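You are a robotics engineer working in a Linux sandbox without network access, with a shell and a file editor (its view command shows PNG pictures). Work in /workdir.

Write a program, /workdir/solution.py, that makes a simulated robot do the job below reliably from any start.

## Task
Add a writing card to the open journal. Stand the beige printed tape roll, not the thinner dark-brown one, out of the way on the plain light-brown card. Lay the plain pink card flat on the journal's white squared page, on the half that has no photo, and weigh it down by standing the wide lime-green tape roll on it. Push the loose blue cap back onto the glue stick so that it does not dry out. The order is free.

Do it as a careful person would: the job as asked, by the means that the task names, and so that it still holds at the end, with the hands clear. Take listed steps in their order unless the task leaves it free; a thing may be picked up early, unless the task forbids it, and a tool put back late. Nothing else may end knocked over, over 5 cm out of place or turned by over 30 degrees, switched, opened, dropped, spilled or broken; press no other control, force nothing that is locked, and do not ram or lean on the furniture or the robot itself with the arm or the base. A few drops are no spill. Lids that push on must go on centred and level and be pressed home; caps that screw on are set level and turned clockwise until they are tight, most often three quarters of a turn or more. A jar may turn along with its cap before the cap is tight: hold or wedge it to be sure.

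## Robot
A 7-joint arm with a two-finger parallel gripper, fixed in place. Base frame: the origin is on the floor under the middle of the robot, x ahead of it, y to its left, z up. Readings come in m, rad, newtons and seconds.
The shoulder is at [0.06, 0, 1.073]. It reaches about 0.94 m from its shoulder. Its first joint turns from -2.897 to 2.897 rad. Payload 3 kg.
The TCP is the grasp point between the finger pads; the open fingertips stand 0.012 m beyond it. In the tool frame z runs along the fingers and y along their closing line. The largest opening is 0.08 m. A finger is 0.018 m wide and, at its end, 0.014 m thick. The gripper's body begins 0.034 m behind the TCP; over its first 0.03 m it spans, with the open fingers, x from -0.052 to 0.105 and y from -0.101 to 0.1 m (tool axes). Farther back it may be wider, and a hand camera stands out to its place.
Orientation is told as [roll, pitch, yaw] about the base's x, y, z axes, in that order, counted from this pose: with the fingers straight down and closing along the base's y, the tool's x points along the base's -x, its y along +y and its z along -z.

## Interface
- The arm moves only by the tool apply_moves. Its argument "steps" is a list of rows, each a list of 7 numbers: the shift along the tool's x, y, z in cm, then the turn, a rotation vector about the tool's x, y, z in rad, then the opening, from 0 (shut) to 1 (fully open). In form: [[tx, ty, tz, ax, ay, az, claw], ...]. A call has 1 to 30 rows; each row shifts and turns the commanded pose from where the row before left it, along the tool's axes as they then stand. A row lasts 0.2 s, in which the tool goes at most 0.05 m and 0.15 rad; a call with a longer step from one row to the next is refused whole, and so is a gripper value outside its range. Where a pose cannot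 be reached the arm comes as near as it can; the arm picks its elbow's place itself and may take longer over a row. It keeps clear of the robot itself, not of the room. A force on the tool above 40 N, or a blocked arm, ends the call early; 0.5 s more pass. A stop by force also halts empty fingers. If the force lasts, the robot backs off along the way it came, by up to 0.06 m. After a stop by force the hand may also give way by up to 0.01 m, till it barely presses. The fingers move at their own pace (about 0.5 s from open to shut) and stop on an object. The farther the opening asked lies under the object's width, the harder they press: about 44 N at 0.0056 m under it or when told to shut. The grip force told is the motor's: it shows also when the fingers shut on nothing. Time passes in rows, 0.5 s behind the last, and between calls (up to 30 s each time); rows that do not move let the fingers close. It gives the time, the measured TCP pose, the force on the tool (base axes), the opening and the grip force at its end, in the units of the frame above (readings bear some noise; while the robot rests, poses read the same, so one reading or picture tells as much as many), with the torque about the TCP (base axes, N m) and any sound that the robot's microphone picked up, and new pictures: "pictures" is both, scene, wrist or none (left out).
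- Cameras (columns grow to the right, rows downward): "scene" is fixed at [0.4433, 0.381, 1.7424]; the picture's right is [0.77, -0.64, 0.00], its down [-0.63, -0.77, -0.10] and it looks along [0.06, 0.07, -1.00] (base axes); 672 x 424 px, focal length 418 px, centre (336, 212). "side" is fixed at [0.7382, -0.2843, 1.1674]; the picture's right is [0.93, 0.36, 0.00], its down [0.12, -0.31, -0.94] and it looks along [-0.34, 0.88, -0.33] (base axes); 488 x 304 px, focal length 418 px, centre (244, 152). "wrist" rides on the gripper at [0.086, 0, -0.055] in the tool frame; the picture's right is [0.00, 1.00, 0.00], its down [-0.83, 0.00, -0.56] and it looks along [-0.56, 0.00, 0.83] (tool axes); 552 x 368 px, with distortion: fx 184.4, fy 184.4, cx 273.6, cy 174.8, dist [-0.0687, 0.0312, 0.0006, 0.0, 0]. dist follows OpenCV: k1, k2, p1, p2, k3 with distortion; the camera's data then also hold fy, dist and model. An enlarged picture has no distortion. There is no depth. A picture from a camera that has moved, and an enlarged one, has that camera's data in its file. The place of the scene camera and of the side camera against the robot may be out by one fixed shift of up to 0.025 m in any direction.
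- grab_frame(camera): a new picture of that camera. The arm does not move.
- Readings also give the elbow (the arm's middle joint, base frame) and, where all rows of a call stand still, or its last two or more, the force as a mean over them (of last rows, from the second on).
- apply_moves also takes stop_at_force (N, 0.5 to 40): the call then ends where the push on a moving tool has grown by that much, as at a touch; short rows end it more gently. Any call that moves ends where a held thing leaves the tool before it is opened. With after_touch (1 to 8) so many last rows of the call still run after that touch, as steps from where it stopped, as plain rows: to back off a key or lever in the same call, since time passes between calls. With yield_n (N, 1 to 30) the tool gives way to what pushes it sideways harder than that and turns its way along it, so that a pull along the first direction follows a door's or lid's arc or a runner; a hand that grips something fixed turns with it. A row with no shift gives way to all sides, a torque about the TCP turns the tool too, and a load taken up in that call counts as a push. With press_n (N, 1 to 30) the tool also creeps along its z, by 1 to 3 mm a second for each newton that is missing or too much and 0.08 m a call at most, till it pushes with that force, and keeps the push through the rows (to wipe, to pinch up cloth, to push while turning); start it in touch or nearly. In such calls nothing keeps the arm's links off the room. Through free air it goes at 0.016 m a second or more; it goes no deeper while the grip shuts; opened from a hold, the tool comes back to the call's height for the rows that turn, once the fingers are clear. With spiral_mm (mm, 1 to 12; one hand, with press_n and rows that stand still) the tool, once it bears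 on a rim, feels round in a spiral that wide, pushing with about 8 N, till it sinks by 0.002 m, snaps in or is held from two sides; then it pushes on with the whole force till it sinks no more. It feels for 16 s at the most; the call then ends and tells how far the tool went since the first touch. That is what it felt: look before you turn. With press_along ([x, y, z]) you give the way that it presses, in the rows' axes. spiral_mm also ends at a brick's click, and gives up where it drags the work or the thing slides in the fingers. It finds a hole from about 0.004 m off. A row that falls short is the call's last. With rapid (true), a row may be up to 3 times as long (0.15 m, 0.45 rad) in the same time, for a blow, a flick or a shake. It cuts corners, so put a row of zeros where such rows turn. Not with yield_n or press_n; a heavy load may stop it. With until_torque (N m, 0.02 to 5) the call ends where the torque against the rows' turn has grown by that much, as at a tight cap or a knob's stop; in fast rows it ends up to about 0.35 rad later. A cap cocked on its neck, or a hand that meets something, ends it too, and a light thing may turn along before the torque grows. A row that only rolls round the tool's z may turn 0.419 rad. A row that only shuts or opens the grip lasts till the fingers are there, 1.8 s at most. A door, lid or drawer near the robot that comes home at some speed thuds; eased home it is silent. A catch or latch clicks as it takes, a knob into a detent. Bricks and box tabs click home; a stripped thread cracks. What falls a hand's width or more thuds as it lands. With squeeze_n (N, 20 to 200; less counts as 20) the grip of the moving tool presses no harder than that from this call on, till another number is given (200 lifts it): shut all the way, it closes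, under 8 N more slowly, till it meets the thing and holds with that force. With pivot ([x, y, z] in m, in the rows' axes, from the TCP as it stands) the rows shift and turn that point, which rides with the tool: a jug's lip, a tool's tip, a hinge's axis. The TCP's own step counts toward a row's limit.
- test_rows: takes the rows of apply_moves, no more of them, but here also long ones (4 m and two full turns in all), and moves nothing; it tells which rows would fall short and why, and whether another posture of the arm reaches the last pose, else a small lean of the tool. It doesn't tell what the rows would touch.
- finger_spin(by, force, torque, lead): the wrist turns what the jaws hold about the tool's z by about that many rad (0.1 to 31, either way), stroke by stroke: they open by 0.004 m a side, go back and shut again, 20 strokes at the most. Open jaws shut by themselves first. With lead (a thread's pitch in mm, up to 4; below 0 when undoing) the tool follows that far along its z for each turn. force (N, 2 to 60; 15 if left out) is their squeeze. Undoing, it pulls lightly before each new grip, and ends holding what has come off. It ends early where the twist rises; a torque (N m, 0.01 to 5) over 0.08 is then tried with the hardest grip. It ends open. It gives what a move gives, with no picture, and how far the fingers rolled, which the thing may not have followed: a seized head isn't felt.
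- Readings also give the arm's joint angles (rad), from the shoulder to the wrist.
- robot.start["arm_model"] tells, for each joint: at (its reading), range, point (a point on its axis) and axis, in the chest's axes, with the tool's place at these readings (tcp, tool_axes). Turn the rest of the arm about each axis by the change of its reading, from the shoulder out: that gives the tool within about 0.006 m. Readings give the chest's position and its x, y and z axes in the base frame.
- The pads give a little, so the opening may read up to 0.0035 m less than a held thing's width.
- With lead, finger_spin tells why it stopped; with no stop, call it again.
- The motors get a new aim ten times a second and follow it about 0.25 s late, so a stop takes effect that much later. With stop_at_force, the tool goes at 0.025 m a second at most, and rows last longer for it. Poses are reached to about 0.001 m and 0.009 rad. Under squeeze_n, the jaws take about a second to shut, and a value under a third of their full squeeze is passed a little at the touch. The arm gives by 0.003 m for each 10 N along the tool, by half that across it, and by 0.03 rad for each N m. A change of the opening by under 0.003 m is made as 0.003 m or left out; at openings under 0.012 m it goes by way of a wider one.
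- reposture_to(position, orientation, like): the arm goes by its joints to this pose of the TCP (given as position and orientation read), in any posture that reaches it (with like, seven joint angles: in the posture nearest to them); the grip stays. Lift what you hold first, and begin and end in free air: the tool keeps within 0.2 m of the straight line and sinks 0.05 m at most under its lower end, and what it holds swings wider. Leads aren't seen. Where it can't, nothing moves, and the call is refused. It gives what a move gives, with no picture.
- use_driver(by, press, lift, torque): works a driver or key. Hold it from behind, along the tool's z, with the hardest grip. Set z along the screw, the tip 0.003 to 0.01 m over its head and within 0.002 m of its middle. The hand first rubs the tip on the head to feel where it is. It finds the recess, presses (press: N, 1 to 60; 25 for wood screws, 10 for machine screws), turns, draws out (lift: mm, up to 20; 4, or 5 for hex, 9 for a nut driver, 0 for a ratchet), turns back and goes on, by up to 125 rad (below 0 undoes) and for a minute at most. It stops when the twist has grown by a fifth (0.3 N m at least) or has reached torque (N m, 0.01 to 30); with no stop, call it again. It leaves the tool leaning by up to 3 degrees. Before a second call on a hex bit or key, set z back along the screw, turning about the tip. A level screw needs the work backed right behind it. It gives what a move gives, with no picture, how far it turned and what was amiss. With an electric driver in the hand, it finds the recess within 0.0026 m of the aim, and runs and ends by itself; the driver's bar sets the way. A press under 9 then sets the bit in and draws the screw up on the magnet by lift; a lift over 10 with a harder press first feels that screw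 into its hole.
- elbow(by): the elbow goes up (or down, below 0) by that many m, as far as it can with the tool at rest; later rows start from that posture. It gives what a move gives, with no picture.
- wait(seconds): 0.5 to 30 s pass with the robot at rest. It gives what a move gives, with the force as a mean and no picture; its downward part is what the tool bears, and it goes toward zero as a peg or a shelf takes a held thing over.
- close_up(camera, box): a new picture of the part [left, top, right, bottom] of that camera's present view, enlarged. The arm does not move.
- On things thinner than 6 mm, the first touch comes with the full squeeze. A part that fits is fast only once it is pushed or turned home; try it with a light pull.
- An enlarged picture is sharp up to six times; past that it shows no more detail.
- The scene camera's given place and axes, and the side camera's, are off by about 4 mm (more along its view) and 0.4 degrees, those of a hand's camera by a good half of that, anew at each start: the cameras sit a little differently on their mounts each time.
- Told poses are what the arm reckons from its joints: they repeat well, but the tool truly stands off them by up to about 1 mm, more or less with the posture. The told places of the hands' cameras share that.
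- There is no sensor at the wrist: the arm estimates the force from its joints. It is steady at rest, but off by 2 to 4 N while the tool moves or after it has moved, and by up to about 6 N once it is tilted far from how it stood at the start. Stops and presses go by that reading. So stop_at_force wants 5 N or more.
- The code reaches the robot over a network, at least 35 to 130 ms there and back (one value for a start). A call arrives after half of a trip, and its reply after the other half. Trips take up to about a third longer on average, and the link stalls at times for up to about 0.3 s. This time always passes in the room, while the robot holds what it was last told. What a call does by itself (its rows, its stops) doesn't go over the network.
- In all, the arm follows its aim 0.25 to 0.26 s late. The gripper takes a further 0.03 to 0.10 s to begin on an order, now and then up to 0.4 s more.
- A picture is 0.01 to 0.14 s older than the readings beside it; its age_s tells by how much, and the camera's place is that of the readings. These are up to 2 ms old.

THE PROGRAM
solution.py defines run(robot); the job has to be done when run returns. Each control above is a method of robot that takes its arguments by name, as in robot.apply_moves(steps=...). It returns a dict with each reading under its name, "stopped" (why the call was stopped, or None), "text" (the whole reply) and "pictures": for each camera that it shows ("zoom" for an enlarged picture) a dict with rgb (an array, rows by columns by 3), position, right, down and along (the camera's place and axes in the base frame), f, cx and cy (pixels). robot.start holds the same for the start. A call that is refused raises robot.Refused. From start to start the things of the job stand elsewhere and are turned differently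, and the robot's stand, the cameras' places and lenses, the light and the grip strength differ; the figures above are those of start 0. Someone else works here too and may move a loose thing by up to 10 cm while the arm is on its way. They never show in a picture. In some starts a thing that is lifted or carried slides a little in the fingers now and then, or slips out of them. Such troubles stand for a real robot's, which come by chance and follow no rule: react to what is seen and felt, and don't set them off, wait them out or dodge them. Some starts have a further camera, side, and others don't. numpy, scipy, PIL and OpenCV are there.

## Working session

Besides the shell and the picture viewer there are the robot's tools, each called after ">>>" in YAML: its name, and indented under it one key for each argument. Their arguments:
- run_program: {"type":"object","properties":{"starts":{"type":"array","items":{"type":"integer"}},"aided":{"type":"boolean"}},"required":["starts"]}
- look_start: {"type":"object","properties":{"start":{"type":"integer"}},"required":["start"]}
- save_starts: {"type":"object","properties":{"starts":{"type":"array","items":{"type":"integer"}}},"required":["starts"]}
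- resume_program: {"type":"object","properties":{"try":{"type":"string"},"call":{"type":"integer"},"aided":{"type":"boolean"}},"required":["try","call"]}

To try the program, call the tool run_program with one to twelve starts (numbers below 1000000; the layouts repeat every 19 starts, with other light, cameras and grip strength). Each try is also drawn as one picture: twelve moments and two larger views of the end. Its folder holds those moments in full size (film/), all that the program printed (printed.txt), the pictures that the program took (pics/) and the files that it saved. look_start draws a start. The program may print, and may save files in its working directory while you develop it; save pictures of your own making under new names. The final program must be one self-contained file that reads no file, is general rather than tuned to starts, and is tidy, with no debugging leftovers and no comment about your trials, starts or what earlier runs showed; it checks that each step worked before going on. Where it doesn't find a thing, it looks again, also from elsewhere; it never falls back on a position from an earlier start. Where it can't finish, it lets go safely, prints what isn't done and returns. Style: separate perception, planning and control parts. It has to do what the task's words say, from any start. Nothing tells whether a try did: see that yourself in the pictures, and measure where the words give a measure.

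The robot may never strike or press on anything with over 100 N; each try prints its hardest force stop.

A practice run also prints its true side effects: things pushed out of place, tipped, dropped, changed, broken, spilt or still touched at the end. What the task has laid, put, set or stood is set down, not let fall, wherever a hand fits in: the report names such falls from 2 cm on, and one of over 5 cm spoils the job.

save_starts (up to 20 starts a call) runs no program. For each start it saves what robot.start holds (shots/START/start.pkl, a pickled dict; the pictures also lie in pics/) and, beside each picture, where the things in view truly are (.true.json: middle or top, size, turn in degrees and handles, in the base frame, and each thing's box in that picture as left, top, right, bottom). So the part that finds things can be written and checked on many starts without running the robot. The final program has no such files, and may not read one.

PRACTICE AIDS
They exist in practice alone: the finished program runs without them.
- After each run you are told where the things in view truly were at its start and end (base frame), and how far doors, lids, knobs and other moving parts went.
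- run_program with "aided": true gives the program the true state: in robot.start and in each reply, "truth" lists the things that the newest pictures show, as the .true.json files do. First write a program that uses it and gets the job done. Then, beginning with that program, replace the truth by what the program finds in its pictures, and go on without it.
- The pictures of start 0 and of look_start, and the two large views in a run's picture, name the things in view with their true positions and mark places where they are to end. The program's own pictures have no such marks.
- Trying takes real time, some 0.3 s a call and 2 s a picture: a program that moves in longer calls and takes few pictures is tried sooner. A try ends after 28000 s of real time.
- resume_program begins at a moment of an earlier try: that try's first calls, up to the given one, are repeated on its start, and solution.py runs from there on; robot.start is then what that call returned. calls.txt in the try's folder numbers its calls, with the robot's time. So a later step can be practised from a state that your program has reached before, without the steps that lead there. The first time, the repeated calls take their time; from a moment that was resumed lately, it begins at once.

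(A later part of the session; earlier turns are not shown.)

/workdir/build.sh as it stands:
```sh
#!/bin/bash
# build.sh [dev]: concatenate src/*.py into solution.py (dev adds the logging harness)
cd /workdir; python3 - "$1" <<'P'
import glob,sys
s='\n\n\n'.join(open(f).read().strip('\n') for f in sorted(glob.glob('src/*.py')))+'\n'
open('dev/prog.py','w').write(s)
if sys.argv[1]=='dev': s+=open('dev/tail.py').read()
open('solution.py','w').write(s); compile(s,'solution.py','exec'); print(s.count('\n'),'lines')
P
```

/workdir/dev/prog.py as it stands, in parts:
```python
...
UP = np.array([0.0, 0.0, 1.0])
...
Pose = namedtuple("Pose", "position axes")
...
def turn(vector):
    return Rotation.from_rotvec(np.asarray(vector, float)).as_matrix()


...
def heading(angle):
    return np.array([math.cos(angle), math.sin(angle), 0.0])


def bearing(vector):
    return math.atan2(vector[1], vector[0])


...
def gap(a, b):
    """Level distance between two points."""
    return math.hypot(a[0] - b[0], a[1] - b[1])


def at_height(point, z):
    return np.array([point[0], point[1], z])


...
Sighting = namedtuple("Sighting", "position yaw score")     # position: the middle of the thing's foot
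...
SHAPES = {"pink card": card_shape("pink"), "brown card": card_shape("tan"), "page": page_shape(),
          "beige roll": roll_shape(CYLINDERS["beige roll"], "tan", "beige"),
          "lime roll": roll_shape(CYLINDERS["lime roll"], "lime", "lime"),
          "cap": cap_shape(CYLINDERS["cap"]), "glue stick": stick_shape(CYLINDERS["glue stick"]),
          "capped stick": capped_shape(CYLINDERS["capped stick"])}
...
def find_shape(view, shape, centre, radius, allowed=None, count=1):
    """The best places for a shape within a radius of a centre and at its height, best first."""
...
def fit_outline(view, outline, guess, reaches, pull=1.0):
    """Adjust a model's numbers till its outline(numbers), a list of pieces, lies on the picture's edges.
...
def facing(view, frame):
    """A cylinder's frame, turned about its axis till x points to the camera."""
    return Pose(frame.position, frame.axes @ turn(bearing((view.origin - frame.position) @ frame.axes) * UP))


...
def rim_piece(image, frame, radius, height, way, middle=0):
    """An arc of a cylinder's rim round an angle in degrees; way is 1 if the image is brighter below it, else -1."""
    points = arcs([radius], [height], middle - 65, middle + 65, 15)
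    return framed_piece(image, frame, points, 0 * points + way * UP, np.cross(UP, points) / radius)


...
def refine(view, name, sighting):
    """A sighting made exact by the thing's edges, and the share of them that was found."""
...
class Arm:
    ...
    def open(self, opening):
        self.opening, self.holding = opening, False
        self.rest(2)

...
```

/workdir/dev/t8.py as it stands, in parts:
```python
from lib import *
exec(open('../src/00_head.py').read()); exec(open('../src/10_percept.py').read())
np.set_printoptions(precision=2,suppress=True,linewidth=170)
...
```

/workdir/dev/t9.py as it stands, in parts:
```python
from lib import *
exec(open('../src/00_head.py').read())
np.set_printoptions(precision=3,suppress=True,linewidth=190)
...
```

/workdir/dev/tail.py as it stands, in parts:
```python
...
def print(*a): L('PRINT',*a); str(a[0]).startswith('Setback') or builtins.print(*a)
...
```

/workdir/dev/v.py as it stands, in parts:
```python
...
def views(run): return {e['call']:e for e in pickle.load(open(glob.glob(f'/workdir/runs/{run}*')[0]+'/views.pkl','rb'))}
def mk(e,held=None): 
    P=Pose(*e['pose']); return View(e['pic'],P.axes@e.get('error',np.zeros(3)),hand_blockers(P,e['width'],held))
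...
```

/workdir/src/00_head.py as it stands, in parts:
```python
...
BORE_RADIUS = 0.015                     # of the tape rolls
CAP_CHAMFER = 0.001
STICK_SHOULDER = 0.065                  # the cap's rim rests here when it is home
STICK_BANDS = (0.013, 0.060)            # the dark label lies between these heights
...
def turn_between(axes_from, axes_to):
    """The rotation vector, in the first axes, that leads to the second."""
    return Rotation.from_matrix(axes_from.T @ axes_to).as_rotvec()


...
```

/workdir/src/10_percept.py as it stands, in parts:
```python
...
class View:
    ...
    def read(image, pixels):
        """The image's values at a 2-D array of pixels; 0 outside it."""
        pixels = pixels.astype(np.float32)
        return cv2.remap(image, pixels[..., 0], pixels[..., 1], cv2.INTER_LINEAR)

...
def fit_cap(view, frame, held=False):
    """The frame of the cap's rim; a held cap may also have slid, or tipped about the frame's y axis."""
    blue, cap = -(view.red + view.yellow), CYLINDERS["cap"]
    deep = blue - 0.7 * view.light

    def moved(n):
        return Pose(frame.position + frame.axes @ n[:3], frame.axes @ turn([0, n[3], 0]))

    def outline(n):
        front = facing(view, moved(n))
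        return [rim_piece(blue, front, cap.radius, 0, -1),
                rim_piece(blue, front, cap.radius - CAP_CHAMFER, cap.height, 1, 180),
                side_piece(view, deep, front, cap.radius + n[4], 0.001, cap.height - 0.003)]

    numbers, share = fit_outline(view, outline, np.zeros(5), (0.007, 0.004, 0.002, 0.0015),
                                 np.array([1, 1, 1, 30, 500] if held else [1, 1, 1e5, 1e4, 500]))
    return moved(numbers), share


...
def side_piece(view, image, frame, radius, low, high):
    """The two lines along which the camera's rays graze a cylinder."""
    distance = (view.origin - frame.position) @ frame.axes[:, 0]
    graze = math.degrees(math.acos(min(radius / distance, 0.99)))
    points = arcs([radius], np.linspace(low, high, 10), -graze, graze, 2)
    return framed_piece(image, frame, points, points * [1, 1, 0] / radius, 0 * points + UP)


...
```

```bash
cd /workdir
./build.sh; cat dev/t12.py; cat dev/lib.py; grep -n "slide\|PRINT" runs/016_start9/log.txt | head -20 | cut -c1-220
```

```text
1424 lines
from lib import *
from prog import *
np.set_printoptions(precision=3,suppress=True,linewidth=190)
print(np.abs(pitched(0.4,0.3,1)-np.stack([np.cross(y:=heading(.4)*math.sin(.3)+UP*math.cos(.3),z:=heading(.4)*math.cos(.3)-UP*math.sin(.3)),y,z],1)).max())
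for s in range(7,19):
    t=truth(s); m=ArmModel(start(s)); p,a=t['edge']; edge=Edge(heading(a)*(p@heading(a))+0.75*UP,heading(a)); t0=time.time()
    S=lambda k,dy=0:Sighting(at_height(t[k][0],0.75),t[k][1]+dy,1)
    pl={'brown card':S('kraft',math.pi/2),'page':S('page',math.pi/2),'beige roll':S('kraft'),'lime roll':S('lime'),'cap':S('cap'),'glue stick':S('stick')}
    g=edge_goals(m,edge,[]); e=np.cross(edge.inward,UP); es=np.array([x.position@e for x in g]); t1=time.time()
    sl=plan_slide(m,S('pink',math.pi/2),g,edge,obstacle_points(pl),lambda P:np.zeros(1)) or print('roomy') or plan_slide(m,S('pink',math.pi/2),roomy_goals(S('pink',math.pi/2),edge,obstacle_points(pl)),edge,obstacle_points(pl),lambda P:np.zeros(1)); t2=time.time()
    f=lambda q:((q-edge.point)@np.array([e,edge.inward]).T).round(2)
    out=[]
    for n,src,dst,w in (('beige roll',S('beige'),S('kraft'),()),('lime roll',S('lime'),S('page'),()),('cap',S('cap'),Sighting(at_height(t['stick'][0],.815),0,1),('glue stick',))):
        h=HOLDS[n]; fl=('page','brown card',n)
        tk,pt=plan_transfer(m,src.position+h.height*UP,dst.position+h.height*UP,h.opening,obstacle_points(pl,fl),obstacle_points(pl,fl+w))
        out.append((round(math.acos(min(1,-tk.axes[2,2])),1),float(m.to_polar(tk)[3].round(1)),float(m.to_polar(pt)[3].round(1))))
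    print(s,(es<0).sum(),es[es>0][[0,-1]],sl.opening,*[f(p.position) for p in sl.poses],'tw',m.to_polar(sl.poses[0])[3].round(1),*out,'%.1f %.1f %.1f'%(t1-t0,t2-t1,time.time()-t2))
import math, json, pickle, sys, time, glob, os
import numpy as np, cv2
from PIL import Image
def loadpic(path):
    c=json.load(open(path+'.json')); c={k:(np.array(v) if isinstance(v,list) else v) for k,v in c.items()}
    c['rgb']=np.array(Image.open(path+'.png').convert('RGB')); return c
def start(s): return pickle.load(open(f'/workdir/shots/{s}/start.pkl','rb'))
NAMES={'beige':'vintage label tape roll','kraft':'kraft journalling card','pink':'pink journalling card','page':'squared page lower half','lime':'wide lime tape roll','stick':'glue stick','cap':'glue cap'}
def truth(s):
    t={th['name']:th for th in json.load(open(f'/workdir/shots/{s}/pics/000_scene.true.json'))['things']}
    o={k:(np.array(t[n].get('centre',t[n].get('top'))),math.radians(t[n]['yaw'])) for k,n in NAMES.items() if n in t}
    p,y=o['page']; a=y-math.radians(2); R=np.array([[math.cos(a),-math.sin(a),0],[math.sin(a),math.cos(a),0],[0,0,1]])
    o['cap']=(p+R@np.array([0.189,-0.209,0.010]),0); o['small']=(p+R@np.array([0.252,-0.039,0.002]),0)
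    o['edge']=(p+R@np.array([0,-0.449,-0.004]),a+math.pi/2)
    return o
64:PRINT Setback: the beige roll has moved
125:slide_card
126:  slide 0.06 [np.float64(0.83), np.float64(0.77), np.float64(0.72)] [array([0.4006, 0.2563]), array([0.3881, 0.2779]), array([0.3756, 0.2996])] 0.5
141:slide_card
142:  slide 0.06 [np.float64(0.71), np.float64(0.65), np.float64(0.6)] [array([0.3755, 0.2984]), array([0.363, 0.32 ]), array([0.3505, 0.3417])] 0.5
157:slide_card
158:  slide 0.06 [np.float64(0.6), np.float64(0.56), np.float64(0.51)] [array([0.3514, 0.3412]), array([0.3264, 0.3412]), array([0.3014, 0.3412])] 0.4
173:slide_card
174:  slide 0.06 [np.float64(0.52), np.float64(0.47), np.float64(0.41)] [array([0.3055, 0.3418]), array([0.2805, 0.3418]), array([0.2555, 0.3418])] 0.3
185:PRINT Setback: the pink card does not come to lie over the edge
204:slide_card
205:  slide 0.06 [np.float64(0.41), np.float64(0.46), np.float64(0.51)] [array([0.2562, 0.343 ]), array([0.2812, 0.343 ]), array([0.3062, 0.343 ])] 0.1
220:slide_card
221:  slide 0.06 [np.float64(0.51), np.float64(0.46), np.float64(0.41)] [array([0.305 , 0.3439]), array([0.28  , 0.3439]), array([0.255 , 0.3439])] 0.3
235:slide_card
236:  slide 0.06 [np.float64(0.51), np.float64(0.46), np.float64(0.41)] [array([0.3049, 0.3439]), array([0.2799, 0.3439]), array([0.2549, 0.3439])] 0.3
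250:slide_card
251:  slide 0.06 [np.float64(0.51), np.float64(0.46), np.float64(0.4)] [array([0.3055, 0.3445]), array([0.2805, 0.3445]), array([0.2555, 0.3445])] 0.3
262:PRINT Setback: the pink card does not come to lie over the edge
281:slide_card
```

```bash
cd /workdir; grep -n "PRINT" runs/016_start7/log.txt | head -8; sed -n '/^cap_stick/,+22p' runs/016_start7/log.txt | head -30 | cut -c1-200; echo; grep -B9 "beige roll has moved" runs/016_start3/log.txt | cut -c1-200 | head -24
```

```text
232:PRINT Setback: the cap has moved
251:PRINT Setback: the cap has moved
270:PRINT Setback: the cap has moved
289:PRINT Setback: the cap has moved
308:PRINT Setback: the cap has moved
338:PRINT Setback: the cap has moved
357:PRINT Setback: the cap has moved
376:PRINT Setback: the cap has moved
cap_stick
locate glue stick
  #154 apply 14  t 229.2 [0.243, -0.6152, 0.9017] F [-0.1, 1.4, 1.4] w 0.08 
  #155 SEE glue stick [ 0.243  -0.6151  0.751 ] 106.1 score 0.53 err [-0.  -2.1]
locate cap
  #156 apply 7  t 231.4 [0.44, -0.6622, 0.8989] F [-1.5, 0.0, 0.9] w 0.08 
  #157 SEE cap [ 0.4404 -0.6617  0.751 ] 120.5 score 0.61 err [ 0.4 -1.7]
plan_move cap glue stick
  -> [array([ 0.76, -1.05,  0.77,  0.  ,  0.  , -0.  ]), array([ 0.64, -1.28,  0.84,  0.  ,  0.  , -0.  ])]
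take cap
  #158 apply 1  t 232.5 [0.4407, -0.6623, 0.8752] F [-1.1, 0.8, 1.8] w 0.0609 
  #159 apply 2  t 233.5 [0.4401, -0.6618, 0.814] F [-1.3, 0.1, 0.4] w 0.0548 
  #160 SEE cap [ 0.4392 -0.6609  0.751 ] 120.9 score 0.65 err [-0.8 -0.9]
  #161 apply 11 {'stop_at_force': 6} t 236.5 [0.4392, -0.6604, 0.7704] F [-0.4, 1.5, 1.9] w 0.0548 
  #162 SEE cap None r 0.02 0.28
PRINT Setback: the cap has moved
recover
  #163 apply 2  t 237.6 [0.4392, -0.6604, 0.7706] F [-0.4, 1.6, 2.1] w 0.0548 
  #164 apply 7  t 239.6 [0.4385, -0.6608, 0.9032] F [-0.1, -0.6, -0.5] w 0.0548 
cap_stick
locate glue stick
  #165 apply 7  t 241.6 [0.2442, -0.615, 0.8999] F [-0.4, -0.5, 0.9] w 0.0548 
  #166 SEE glue stick [ 0.243  -0.6151  0.751 ] 107.7 score 0.53 err [-0.  -2.1]
cap_stick
locate glue stick
  #176 apply 7  t 254.2 [0.2431, -0.6142, 0.901] F [0.1, -0.5, 1.6] w 0.0548 
  #177 SEE glue stick [ 0.2429 -0.6151  0.751 ] 108.0 score 0.54 err [-0.1 -2.1]
locate cap
  #178 apply 7  t 256.3 [0.4393, -0.6611, 0.8987] F [-0.1, 1.4, 1.5] w 0.0548 
  #179 SEE cap [ 0.4402 -0.6619  0.751 ] 121.0 score 0.60 err [ 0.2 -1.9]

  #36 SEE beige roll [0.6304 0.5037 0.7541] -137.0 score 0.87 err [-0.6 -1.3]
plan_move beige roll
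  -> [array([ 0.76,  0.72,  0.77,  0.  ,  0.  , -0.  ]), array([ 0.46,  1.02,  0.77,  0.  ,  0.  , -0.  ])]
take beige roll
  #37 apply 1  t 58.4 [0.6303, 0.5035, 0.8735] F [-0.2, 0.1, -1.6] w 0.0795 
  #38 apply 2  t 59.4 [0.63, 0.5038, 0.8126] F [0.6, 0.2, 0.2] w 0.0795 
  #39 SEE beige roll [0.6303 0.504  0.7541] -137.6 score 1.00 err [-0.7 -1. ]
  #40 apply 10 {'stop_at_force': 6} t 62.1 [0.6298, 0.5037, 0.7741] F [0.4, -0.4, 0.4] w 0.0795 
  #41 SEE beige roll None r 0.02 0.07
PRINT Setback: the beige roll has moved
--
  #49 SEE beige roll [0.63   0.5036 0.7541] -137.7 score 0.88 err [-1.  -1.4]
plan_move beige roll
  -> [array([ 0.76,  0.72,  0.77,  0.  ,  0.  , -0.  ]), array([ 0.46,  1.02,  0.77,  0.  ,  0.  , -0.  ])]
take beige roll
  #50 apply 1  t 72.6 [0.6302, 0.5035, 0.8732] F [-0.4, 0.9, -0.2] w 0.0795 
  #51 apply 2  t 73.6 [0.6299, 0.504, 0.8136] F [-1.3, -0.1, -0.3] w 0.0795 
  #52 SEE beige roll [0.6299 0.5037 0.7541] -138.2 score 1.00 err [-1.1 -1.3]
  #53 apply 11 {'stop_at_force': 6} t 76.5 [0.6294, 0.5036, 0.7724] F [0.9, 1.8, 0.5] w 0.0795 
  #54 SEE beige roll None r 0.02 0.04
PRINT Setback: the beige roll has moved
```

```bash
cd /workdir/dev; cat v.py r.py; python3 v.py 016_start7 160 162 -cblue; cp view/out.png view/a.png; python3 v.py 016_start3 39 41 -ctan,hole; python3 - <<'EOF'
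from PIL import Image
a=Image.open('view/a.png'); b=Image.open('view/out.png'); print(a.size,b.size)
o=Image.new('RGB',(max(a.width,b.width),a.height+b.height)); o.paste(a,(0,0)); o.paste(b,(0,a.height)); o.save('view/out.png')
EOF
```

```text
"""v.py run calls... : show the views of a run; with -c colour maps"""
from lib import *
from prog import *
def views(run): return {e['call']:e for e in pickle.load(open(glob.glob(f'/workdir/runs/{run}*')[0]+'/views.pkl','rb'))}
def mk(e,held=None): 
    P=Pose(*e['pose']); return View(e['pic'],P.axes@e.get('error',np.zeros(3)),hand_blockers(P,e['width'],held))
if __name__=='__main__':
    a=sys.argv[1:]; cols=[x[2:] for x in a if x.startswith('-c')]; a=[x for x in a if not x.startswith('-c')]
    V=views(a[0]); ims=[]
    for c in a[1:]:
        e=V[int(c)]; im=cv2.resize(e['pic']['rgb'],(480,320),interpolation=cv2.INTER_AREA); cv2.putText(im,c+' '+e.get('name',''),(3,14),0,0.5,(255,255,0),1); ims.append(im)
        for k in cols:
            v=mk(e); ch=[v.colour(n)*(0.4+0.6*v.clear) for n in k.split(',')]; ch+=[0*ch[0]]*(3-len(ch)); ims.append(cv2.resize((np.dstack(ch)*255).astype(np.uint8),(480,320)))
    n=4 if len(ims)>3 else len(ims)
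    while len(ims)%n: ims.append(0*ims[0])
    Image.fromarray(np.vstack([np.hstack(ims[i:i+n]) for i in range(0,len(ims),n)])).save('/workdir/view/out.png')
"""r.py 'names' runs... : redo recognition on logged views; prints score, share, error"""
from v import *
TN={'beige roll':'vintage label tape roll','brown card':'kraft journalling card','pink card':'pink journalling card','page':'squared page lower half','lime roll':'wide lime tape roll','glue stick':'glue stick','capped stick':'glue stick','cap':'glue cap'}
np.set_printoptions(precision=1,suppress=True,linewidth=190)
names=sys.argv[1].split(',')
for run in sys.argv[2:]:
    V=views(run)
    for name in names:
        out=[]
        for c,e in V.items():
            if e.get('name')!=name or len(out)>=12: continue
            v=mk(e); t=e['truth'].get(TN[name]); z=t.get('foot_top_z',[.75])[0] if t else .75
            f=find_shape(v,SHAPES[name],at_height(e['near'],z),e['radius'])
            if not f: out.append('%d none'%c); continue
            s,sh=refine(v,name,f[0]); out.append('%d %.2f %.2f %s'%(c,f[0].score,sh,(s.position-t.get('centre',t.get('top')))[:2]*1000 if t else '?'))
        print(run,name,' | '.join(out))cp: cannot stat 'view/out.png': No such file or directory
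Traceback (most recent call last):
  File "<stdin>", line 2, in <module>
FileNotFoundError: [Errno 2] No such file or directory: 'view/a.png'
```

View /workdir/dev/view/out.png

```text
The path /workdir/dev/view/out.png does not exist. Please provide a valid path.
```

```bash
cd /workdir/dev; python3 v.py 016_start7 160 162 -cblue; cp ../view/out.png ../view/a.png; python3 v.py 016_start3 39 41 -ctan,hole; cd ..; python3 - <<'EOF'
from PIL import Image
a=Image.open('view/a.png'); b=Image.open('view/out.png'); print(a.size,b.size)
o=Image.new('RGB',(max(a.width,b.width),a.height+b.height)); o.paste(a,(0,0)); o.paste(b,(0,a.height)); o.save('view/out.png')
EOF
```

```text
(1920, 320) (1920, 320)
```

View /workdir/view/out.png

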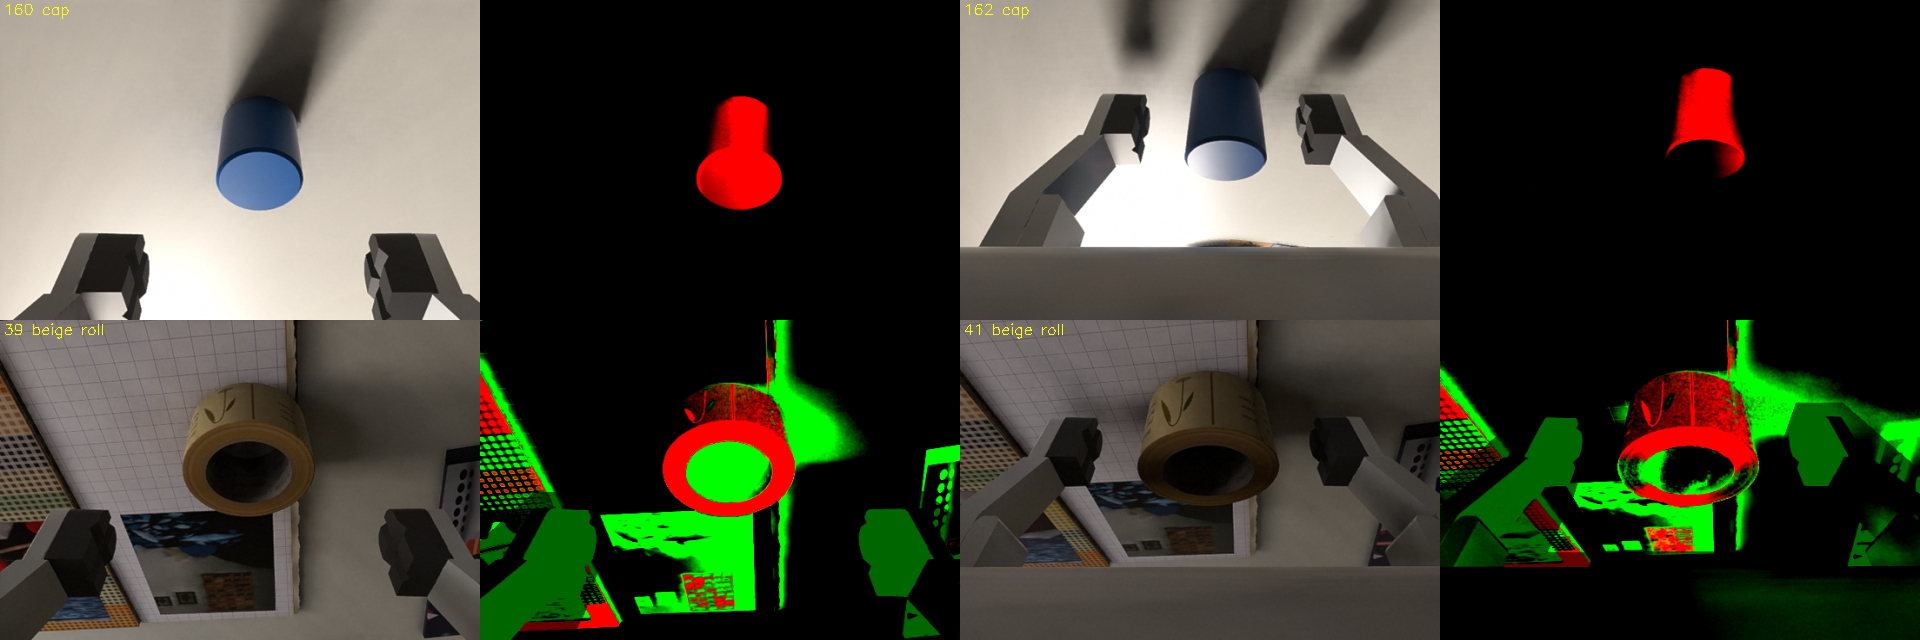

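```bash
cd /workdir/dev; grep -h -B3 "pink card has moved" ../runs/016_start9/log.txt | grep -v "^--" | cut -c1-120 | head -12; cat > t20.py <<'EOF'
from v import *
TN={'beige roll':'vintage label tape roll','brown card':'kraft journalling card','pink card':'pink journalling card','page':'squared page lower half','lime roll':'wide lime tape roll','glue stick':'glue stick','cap':'glue cap'}
rng=np.random.default_rng(0); R={}
for run in ['015_start0','016_start1','016_start3','016_start7','016_start9']:
    V=views(run); cnt={}
    for c,e in V.items():
        n=e.get('name'); t=e['truth'].get(TN.get(n))
        if not t or e['radius']>0.021 or n=='page': continue
        p=np.array(t.get('centre',t.get('top'))); z=t.get('foot_top_z',[.75])[0]; p[2]=z
        if gap(p,e['near'])>0.008 or z>0.76: continue
        k=(n,round(e['pose'][0][2],2)); cnt[k]=cnt.get(k,0)+1
        if cnt[k]>2: continue
        v=mk(e); y=math.radians(t['yaw'])+math.pi/2 if 'card' in n else bearing(v.origin-p)
        f=find_shape(v,SHAPES[n],at_height(e['near'],z),0.02)
        s,sh=refine(v,n,Sighting(p+[.001,-.002,0],y,0))
        fs=[]
        for a in rng.uniform(0,6.3,3):
            q=p+heading(a)*rng.uniform(.02,.05); s2,sh2=refine(v,n,Sighting(q,y,0)); fs.append(sh2)
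        R.setdefault(n,[]).append('%s/%d z%.2f %.2f %.2f e%.1f f%.2f'%(run[-1],c,e['pose'][0][2],f[0].score if f else 0,sh,gap(s.position,p)*1000,max(fs)))
for n in R: print(n,' | '.join(R[n]))
EOF
python3 t20.py
```

```text
  #238 apply 24 {'stop_at_force': 6} t 375.5 [0.2586, 0.3465, 0.7625] F [-2.2, -1.4, 5.0] w 0.06 stopped in row 14: the 
  #239 apply 13 {'stop_at_force': 6} t 376.8 [0.2586, 0.3465, 0.7626] F [-0.8, -0.1, 1.1] w 0.06 stopped in row 3: the f
  #240 SEE pink card [0.2778 0.3432 0.7498] 172.7 score 0.36 err [19.8 -4.8]
PRINT Setback: the pink card has moved
  #283 apply 25 {'stop_at_force': 6} t 446.4 [0.3099, 0.3477, 0.7628] F [-0.6, 0.5, 1.3] w 0.06 stopped in row 14: the f
  #284 apply 13 {'stop_at_force': 6} t 447.7 [0.3099, 0.3477, 0.7628] F [-0.5, 0.7, 0.9] w 0.06 stopped in row 4: the fo
  #285 SEE pink card [0.3234 0.3449 0.7498] 172.8 score 0.35 err [14.4 -4.1]
PRINT Setback: the pink card has moved
  #302 apply 25 {'stop_at_force': 6} t 476.0 [0.3088, 0.3476, 0.7628] F [0.9, -0.3, 0.6] w 0.06 stopped in row 15: the f
  #303 apply 13 {'stop_at_force': 6} t 477.3 [0.3091, 0.3475, 0.7628] F [1.2, -0.4, 0.9] w 0.06 stopped in row 3: the fo
  #304 SEE pink card [0.3301 0.3439 0.7498] 172.6 score 0.35 err [21.1 -5.1]
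PRINT Setback: the pink card has moved
pink card 0/5 z0.89 1.00 1.00 e1.5 f0.40 | 0/7 z0.89 1.00 1.00 e1.1 f0.39 | 0/90 z0.76 0.43 0.60 e1.5 f0.16 | 0/100 z0.82 0.94 0.87 e0.5 f0.87 | 0/132 z0.80 0.61 0.76 e1.0 f0.20 | 0/142 z0.90 0.54 0.73 e1.0 f0.31 | 0/267 z0.90 0.55 0.74 e0.9 f0.42 | 1/4 z0.89 1.00 0.50 e3.7 f0.25 | 1/6 z0.89 1.00 0.50 e4.2 f0.32 | 1/90 z0.76 0.43 0.62 e1.1 f0.32 | 1/101 z0.82 0.90 0.82 e1.0 f0.40 | 1/133 z0.82 0.76 0.69 e6.6 f0.40 | 1/144 z0.90 0.51 0.62 e6.4 f0.33 | 1/195 z0.90 0.54 0.60 e6.3 f0.36 | 3/4 z0.89 1.00 1.00 e0.6 f0.24 | 3/6 z0.89 1.00 1.00 e0.7 f0.31 | 3/99 z0.76 0.43 0.61 e1.2 f0.32 | 3/112 z0.76 0.43 0.62 e1.0 f0.41 | 3/173 z0.82 0.96 0.87 e0.9 f0.21 | 3/205 z0.80 0.50 0.69 e0.9 f0.35 | 3/215 z0.90 0.66 0.83 e0.8 f0.32 | 3/258 z0.90 0.65 0.83 e1.1 f0.48 | 7/4 z0.89 1.00 1.00 e4.7 f0.30 | 7/6 z0.89 1.00 1.00 e4.9 f0.48 | 7/74 z0.76 0.45 0.46 e1.6 f0.11 | 7/87 z0.76 0.45 0.48 e1.4 f0.10 | 7/111 z0.82 0.95 0.90 e2.2 f0.37 | 7/143 z0.80 0.54 0.64 e1.5 f0.41 | 7/153 z0.90 0.61 0.62 e1.7 f0.28 | 7/216 z0.90 0.63 0.62 e1.8 f0.35 | 9/4 z0.89 1.00 0.50 e1.0 f0.28 | 9/6 z0.89 1.00 0.50 e0.8 f0.27 | 9/92 z0.76 0.45 0.65 e2.6 f0.13 | 9/105 z0.76 0.44 0.67 e2.0 f0.34
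beige roll 0/55 z0.81 0.99 0.80 e1.2 f0.35 | 0/57 z0.77 0.66 0.65 e1.7 f0.26 | 1/39 z0.81 1.00 0.87 e1.8 f0.36 | 1/41 z0.77 0.56 0.79 e3.7 f0.57 | 1/56 z0.82 1.00 0.87 e0.8 f0.30 | 1/58 z0.77 0.57 0.77 e1.8 f0.29 | 3/39 z0.81 1.00 0.82 e1.1 f0.37 | 3/41 z0.77 0.07 0.57 e1.5 f0.23 | 3/52 z0.81 1.00 0.77 e1.6 f0.34 | 3/54 z0.77 0.04 0.63 e1.1 f0.23 | 7/40 z0.81 1.00 0.80 e1.3 f0.29 | 7/42 z0.77 1.00 0.87 e2.4 f0.33 | 9/42 z0.81 0.93 0.74 e1.2 f0.35 | 9/44 z0.77 0.33 0.60 e2.1 f0.20 | 9/55 z0.81 0.94 0.73 e1.2 f0.42 | 9/57 z0.77 0.42 0.52 e2.7 f0.29
brown card 0/62 z0.80 0.69 0.74 e1.5 f0.40 | 0/73 z0.90 0.96 1.00 e1.5 f0.35 | 0/281 z0.90 0.96 1.00 e1.6 f0.22 | 1/63 z0.80 0.81 0.86 e1.0 f0.28 | 1/73 z0.90 0.97 1.00 e1.5 f0.18 | 1/190 z0.90 0.97 1.00 e1.2 f0.29 | 3/72 z0.80 0.58 0.67 e0.5 f0.32 | 3/82 z0.90 0.96 1.00 e0.9 f0.33 | 3/253 z0.90 0.96 1.00 e0.8 f0.27 | 7/47 z0.80 0.64 0.69 e1.9 f0.23 | 7/57 z0.90 0.92 1.00 e2.4 f0.41 | 7/211 z0.90 0.93 1.00 e2.2 f0.38 | 9/62 z0.80 0.57 0.71 e1.0 f0.40 | 9/72 z0.90 0.96 1.00 e0.8 f0.34 | 9/368 z0.90 0.96 1.00 e0.8 f0.41
lime roll 0/125 z0.82 0.92 0.65 e1.8 f0.35 | 0/127 z0.77 0.84 0.63 e2.3 f0.28 | 1/126 z0.82 0.91 0.75 e1.4 f0.37 | 1/128 z0.77 0.68 0.76 e1.5 f0.21 | 3/198 z0.82 0.94 0.64 e1.0 f0.41 | 3/200 z0.77 0.75 0.57 e1.5 f0.26 | 7/136 z0.82 0.94 0.76 e1.8 f0.33 | 7/138 z0.77 0.82 0.74 e1.6 f0.43
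cap 0/149 z0.81 0.81 0.71 e1.5 f0.26 | 0/158 z0.81 0.80 0.68 e1.4 f0.20 | 0/309 z0.77 0.67 0.64 e1.3 f0.34 | 0/355 z0.77 0.64 0.63 e1.5 f0.13 | 1/151 z0.81 0.88 0.96 e1.4 f0.35 | 1/153 z0.77 0.74 0.94 e0.7 f0.28 | 1/165 z0.81 0.85 0.89 e0.5 f0.29 | 1/167 z0.77 0.75 0.91 e0.5 f0.28 | 3/222 z0.81 0.91 0.74 e1.1 f0.34 | 3/224 z0.77 0.73 0.65 e0.8 f0.40 | 7/160 z0.81 0.66 0.88 e1.7 f0.36 | 7/162 z0.77 0.36 0.80 e2.0 f0.34 | 7/171 z0.81 0.66 0.84 e1.8 f0.33 | 7/173 z0.77 0.37 0.80 e2.1 f0.48 | 7/204 z0.81 0.66 0.85 e1.5 f0.30 | 9/343 z0.81 0.88 0.60 e1.2 f0.48 | 9/345 z0.77 0.71 0.64 e1.5 f0.34
glue stick 1/174 z0.86 0.65 0.92 e1.1 f0.17 | 1/177 z0.86 0.42 0.93 e0.9 f0.26 | 3/231 z0.86 0.50 0.93 e0.7 f0.25 | 3/234 z0.86 0.21 0.92 e0.6 f0.56 | 9/352 z0.86 0.26 0.73 e0.6 f0.35 | 9/355 z0.86 0.19 0.80 e0.7 f0.33
```

```bash
cd /workdir/dev; grep -A1 "held cap" ../runs/016_start*/log.txt | grep -v "^--" | sed 's/..\/runs\/016_//; s/\/log.txt//' | cut -c1-170; grep -A8 "^centre_cap" ../runs/016_start9/log.txt | head -3 | cut -c1-150; cat o.py
```

```text
start1:  held cap [ 2.5979  0.3699 -2.1945] tilt -1.6 share 0.42 ('err', array([ 1.349 ,  1.0967, -1.2999]), 0)
start1-  #174 SEE glue stick [0.7569 0.388  0.7504] -149.5 score 0.72 err [-0.1  1. ]
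start1:  held cap [ 2.2422  0.3414 -2.0382] tilt -1.7 share 0.42 ('err', array([ 1.5393,  1.5917, -1.3441]), 0)
start1-  #177 SEE glue stick [0.7567 0.3877 0.7504] -149.4 score 0.50 err [-0.3  0.7]
start3:  held cap [ 2.2721 -1.2883 -0.0694] tilt -0.4 share 0.48 ('err', array([ 1.4819, -0.674 , -1.1697]), 0)
start3-  #231 SEE glue stick [ 0.7735 -0.0985  0.7501] 174.4 score 0.44 err [-0.5 -0.5]
start3:  held cap [ 1.5384 -1.0273 -1.1699] tilt -0.3 share 0.51 ('err', array([ 1.9999, -0.8165, -1.6701]), 0)
start3-  #234 SEE glue stick [ 0.7735 -0.0984  0.7501] 172.9 score 0.44 err [-0.5 -0.4]
start3:  held cap [ 2.2161 -1.1205 -1.1022] tilt -0.9 share 0.50 ('err', array([ 1.8154, -0.7816, -1.3041]), 0)
start3-  #237 SEE glue stick [ 0.7737 -0.0985  0.7501] 172.1 score 0.45 err [-0.3 -0.5]
start3:  held cap [ 1.9357 -1.1422 -1.0106] tilt -0.3 share 0.52 ('err', array([ 1.1893, -1.2862, -1.6108]), 0)
start3-  #240 SEE glue stick [ 0.7736 -0.0984  0.7501] 172.5 score 0.45 err [-0.4 -0.4]
start9:  held cap [ 2.1691  0.1712 -2.2033] tilt -0.9 share 0.52 ('err', array([ 1.5643,  0.0584, -2.4049]), 1)
start9-  #352 SEE glue stick [ 0.6377 -0.0629  0.7498] 173.6 score 0.41 err [0.7 0.1]
start9:  held cap [ 2.0174 -0.17   -2.4869] tilt -0.8 share 0.51 ('err', array([ 1.689 , -0.4658, -2.3883]), 0)
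start9-  #355 SEE glue stick [ 0.6378 -0.0629  0.7498] 172.9 score 0.41 err [0.8 0.1]
centre_cap
   TRUE glue cap [0.638, -0.063, 0.856] -79.0 1
  #350 apply 1  t 541.2 [0.6376, -0.0629, 0.8618] F [1.0, 1.5, 0.4] w 0.026 
"""o.py run:call[:name]... : overlay of the outline fit on the fitted image"""
import prog
from v import *
_f=prog.fit_outline; OUT=[]
def f(view,outline,*a,**k):
    n,sh=_f(view,outline,*a,**k); P=outline(n); px=view.project(np.vstack([p.points for p in P]))
    c=(px.min(0)+px.max(0))/2; r=np.ptp(px,axis=0).max()*0.62; K=400/(2*r); M=np.float32([[K,0,200-K*c[0]],[0,K,200-K*c[1]]])
    g=cv2.warpAffine(P[0].image,M,(400,400)); g=np.dstack([cv2.normalize(g,None,0,255,cv2.NORM_MINMAX).astype(np.uint8)]*3)
    for im in (cv2.warpAffine(view.rgb,M,(400,400)),g):
        im=im.copy()
        for p in P:
            e,_,w=find_edges(view,p,a[1][-1])
            for q,m,ww in zip(e,view.project(p.points),w):
                cv2.circle(im,tuple(np.rint((m-c)*K+200).astype(int)),1,(255,0,0),-1)
                if ww>0.3: cv2.circle(im,tuple(np.rint((q-c)*K+200).astype(int)),1,(0,255,0),-1)
        cv2.putText(im,'%.2f'%sh,(3,14),0,0.5,(255,255,0),1); OUT.append(im)
    return n,sh
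prog.fit_outline=f
for a in sys.argv[1:]:
    run,c,*nm=a.split(':'); e=views(run)[int(c)]; v=mk(e); name=nm[0] if nm else e['name']
    if name=='held':
        P=Pose(*e['pose']); print(fit_cap(v,Pose(P.position-0.02*UP,turn((bearing(P.axes[:,1])-math.pi/2)*UP)),True)[1]); continue
    z=e['near'][2] if e['near'][2]>0.74 else 0.75
    s=find_shape(v,SHAPES[name],at_height(e['near'],z),e['radius'])[0]; refine(v,name,s)
while len(OUT)%4: OUT.append(0*OUT[0])
Image.fromarray(np.vstack([np.hstack(OUT[i:i+4]) for i in range(0,len(OUT),4)])).save('/workdir/view/out.png')
```

```bash
cd /workdir/dev; python3 o.py 016_start1:173:held 016_start3:233:held 016_start9:354:held 016_start3:234
```

```text
0.46388164162635803
0.5300466418266296
0.5048621892929077
```

View /workdir/view/out.png

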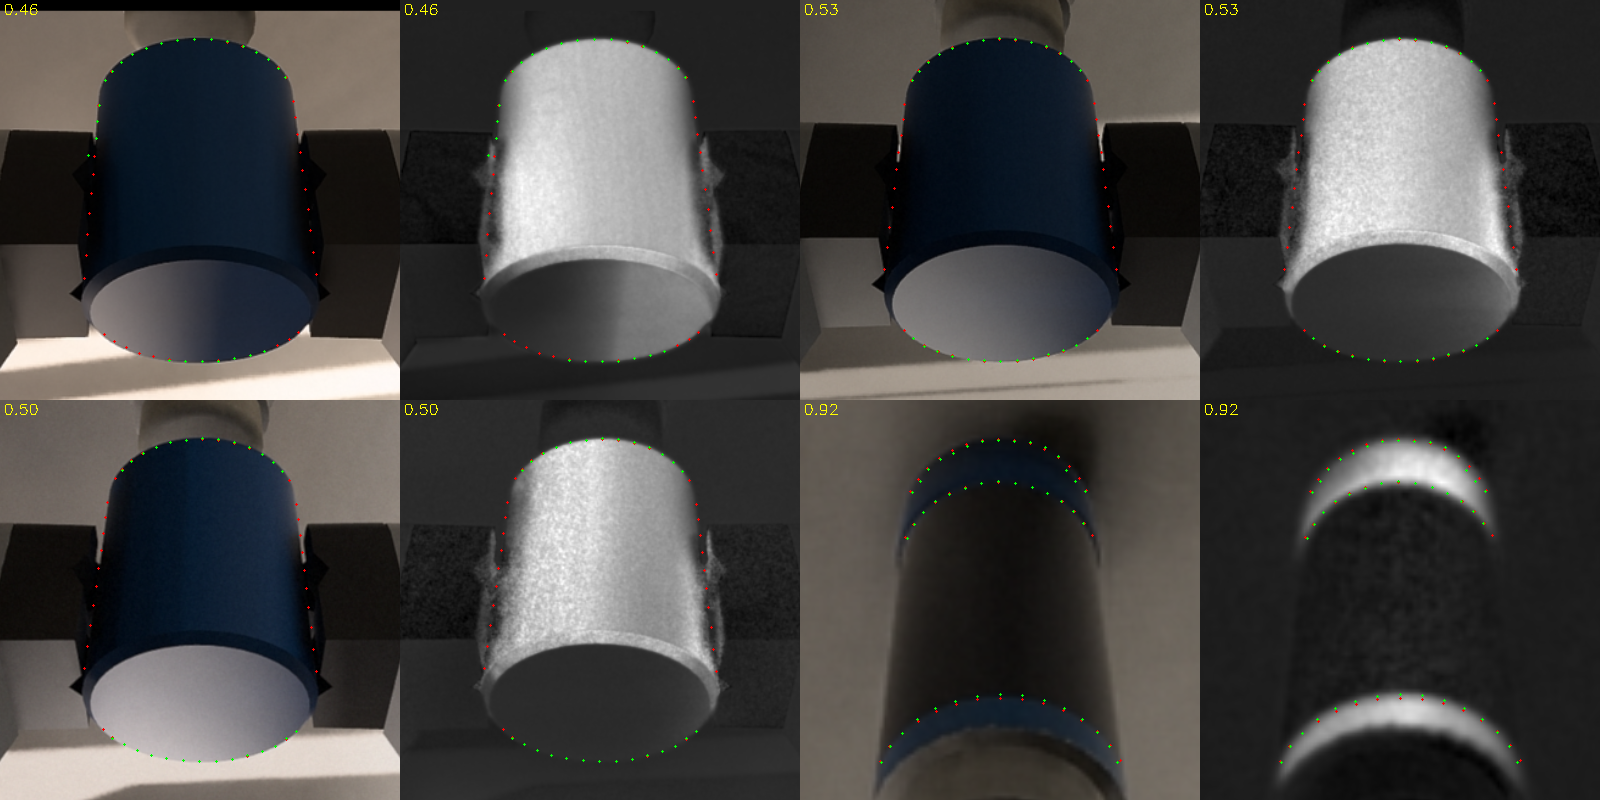

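```bash
cd /workdir/dev; cat > t21.py <<'EOF'
from v import *
np.set_printoptions(precision=2,suppress=True,linewidth=190)
for run,cs in (('016_start1',(173,176)),('016_start3',(230,233,236)),('016_start9',(351,354))):
    V=views(run)
    for c in cs:
        e=V[c]; e['error']=V[c+1]['error']; view=mk(e); P=Pose(*e['pose']); frame=Pose(P.position-0.02*UP,turn((bearing(P.axes[:,1])-math.pi/2)*UP))
        blue=-(view.red+view.yellow)
        def outline(n):
            f=facing(view,Pose(frame.position+frame.axes@[n[0],n[1],0],frame.axes))
            return [rim_piece(blue,f,0.0131+n[2],0,-1),rim_piece(blue,f,0.0121+n[3],0.028+n[4],1,180)]
        n,sh=fit_outline(view,outline,np.zeros(5),(0.004,0.002,0.0015,0.001))
        print(run,c,'x y r rtop h',n*1000,round(sh,2),e['truth']['glue cap']['size'],e['truth']['glue cap']['centre'],P.position)
EOF
python3 t21.py; grep -B3 -A3 "^carry cap" ../runs/016_start9/log.txt | cut -c1-150 | head -8
```

```text
016_start1 173 x y r rtop h [-1.08  0.26 -0.74 -0.83 -0.36] 0.73 [0.026, 0.027, 0.028] [0.757, 0.388, 0.857] [0.76 0.39 0.86]
016_start1 176 x y r rtop h [-1.25  0.23 -0.72 -0.77 -0.3 ] 0.73 [0.026, 0.027, 0.028] [0.755, 0.386, 0.857] [0.76 0.39 0.86]
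016_start3 230 x y r rtop h [ 1.77 -1.3  -0.32 -0.01  0.15] 0.87 [0.026, 0.027, 0.028] [0.774, -0.101, 0.858] [ 0.77 -0.1   0.86]
016_start3 233 x y r rtop h [-0.18 -1.07 -0.47 -0.22 -0.25] 0.87 [0.026, 0.027, 0.028] [0.771, -0.098, 0.857] [ 0.77 -0.1   0.86]
016_start3 236 x y r rtop h [ 0.22 -1.19 -0.65 -0.23 -0.1 ] 0.87 [0.026, 0.027, 0.028] [0.772, -0.097, 0.857] [ 0.77 -0.1   0.86]
016_start9 351 x y r rtop h [-1.01  0.16 -0.76 -0.04 -0.77] 0.9 [0.026, 0.027, 0.028] [0.638, -0.063, 0.856] [ 0.64 -0.06  0.86]
016_start9 354 x y r rtop h [-1.47 -0.16 -0.79 -0.46 -0.68] 0.85 [0.026, 0.027, 0.028] [0.636, -0.062, 0.856] [ 0.64 -0.06  0.86]
  #345 SEE cap [0.5652 0.268  0.7498] -150.4 score 0.71 err [-0.8 -1. ]
  #346 apply 1 {'stop_at_force': 6} t 534.3 [0.5657, 0.2683, 0.7695] F [0.3, 0.4, -0.2] w 0.0549 
  #347 apply 3 {'squeeze_n': 40} t 535.6 [0.5654, 0.2682, 0.7704] F [0.0, 0.8, -0.1] w 0.026 
carry cap
   TRUE glue cap [0.566, 0.268, 0.863] -45.0 0
  #348 apply 7  t 537.6 [0.5658, 0.268, 0.8695] F [-0.3, -0.2, -1.8] w 0.026 
   TRUE glue cap [0.639, -0.064, 0.863] -79.0 0
```

```bash
cd /workdir; python3 - <<'EOF'
import re
p='src/10_percept.py'; s=open(p).read()
old=s[s.index("        return [rim_piece(blue, front, cap.radius, 0, -1),"):s.index("    return moved(numbers), share")]
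new='''        return [rim_piece(blue, front, CAP_RIMS[0], 0, -1), rim_piece(blue, front, CAP_RIMS[1], cap.height, 1, 180),
                side_piece(view, deep, front, cap.radius + n[4], 0.001, 0.008 if held else cap.height - 0.003)]

    numbers, share = fit_outline(view, outline, np.zeros(5), (0.007, 0.004, 0.002, 0.0015),
                                 np.array([700, 1, 300, 30, 2000] if held else [1, 1, 1e5, 1e4, 500]))
'''
s=s.replace(old,new); open(p,'w').write(s)
p='src/00_head.py'; s=open(p).read()
s=s.replace("CAP_CHAMFER = 0.001\n","CAP_RIMS = (0.0125, 0.0119)             # the radii of the cap's chamfered rims, below and above\n"); open(p,'w').write(s)
EOF
./build.sh; cd dev; cat > t21.py <<'EOF'
from v import *
np.set_printoptions(precision=2,suppress=True,linewidth=190)
for run,cs in (('016_start1',(173,176)),('016_start3',(230,233,236)),('016_start9',(351,354))):
    V=views(run)
    for c in cs:
        e=V[c]; e['error']=V[c+1]['error']; view=mk(e); P=Pose(*e['pose']); frame=Pose(P.position-0.02*UP,turn((bearing(P.axes[:,1])-math.pi/2)*UP))
        out=[]
        for off in ([0,0,0],[0,0,.004],[.003,0,0]):
            f,sh=fit_cap(view,Pose(frame.position+frame.axes@off,frame.axes),True); out+=[(f.position-frame.position)@frame.axes*1000,'%.1f %.2f'%(math.degrees(turn_between(frame.axes,f.axes)[1]),sh)]
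        print(run,c,*out)
EOF
python3 t21.py; python3 r.py cap 016_start1 016_start3 016_start9 | cut -c1-400
```

```text
1423 lines
016_start1 173 [ 0.48  0.29 -1.27] 0.1 0.42 [ 0.47  0.29 -1.26] 0.1 0.42 [ 0.59  0.29 -1.31] -0.2 0.42
016_start1 176 [ 0.12  0.26 -1.11] -0.0 0.42 [ 0.12  0.26 -1.11] -0.0 0.42 [ 0.22  0.26 -1.15] -0.2 0.42
016_start3 230 [ 0.65 -1.29  0.77] 0.3 0.51 [ 0.64 -1.3   0.78] 0.3 0.51 [ 0.71 -1.29  0.75] 0.1 0.51
016_start3 233 [-0.16 -1.08 -0.29] 0.5 0.53 [-0.16 -1.08 -0.29] 0.5 0.53 [-0.13 -1.07 -0.3 ] 0.4 0.53
016_start3 236 [ 0.55 -1.17 -0.25] -0.2 0.51 [ 0.54 -1.16 -0.25] -0.1 0.51 [ 0.6  -1.16 -0.27] -0.3 0.51
016_start9 351 [ 0.45  0.19 -1.35] 0.1 0.52 [ 0.45  0.19 -1.35] 0.1 0.52 [ 0.53  0.19 -1.38] -0.1 0.52
016_start9 354 [ 0.28 -0.16 -1.63] 0.2 0.52 [ 0.27 -0.16 -1.63] 0.2 0.52 [ 0.34 -0.16 -1.65] 0.0 0.52
016_start1 cap 18 0.74 0.77 [-1.8 -1.1] | 148 0.73 0.75 [-1.9  0.7] | 151 0.88 0.96 [-0.1  1.2] | 153 0.74 0.95 [-0.4  0.3] | 162 0.75 0.76 [-0.7  0.6] | 165 0.85 0.97 [ 0.1 -0.3] | 167 0.75 0.97 [-0.4  0.1]
016_start3 cap 18 0.80 0.80 [ 0.1 -1.1] | 219 0.84 0.83 [-0.4 -0.5] | 222 0.91 0.96 [ 0.2 -1. ] | 224 0.73 0.97 [-0.3 -1. ]
016_start9 cap 18 0.88 0.79 [ 1.3 -0.2] | 340 0.80 0.77 [-0.7 -0.3] | 343 0.88 0.88 [-1.3 -1.4] | 345 0.71 0.64 [-1.6 -1.4]
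```

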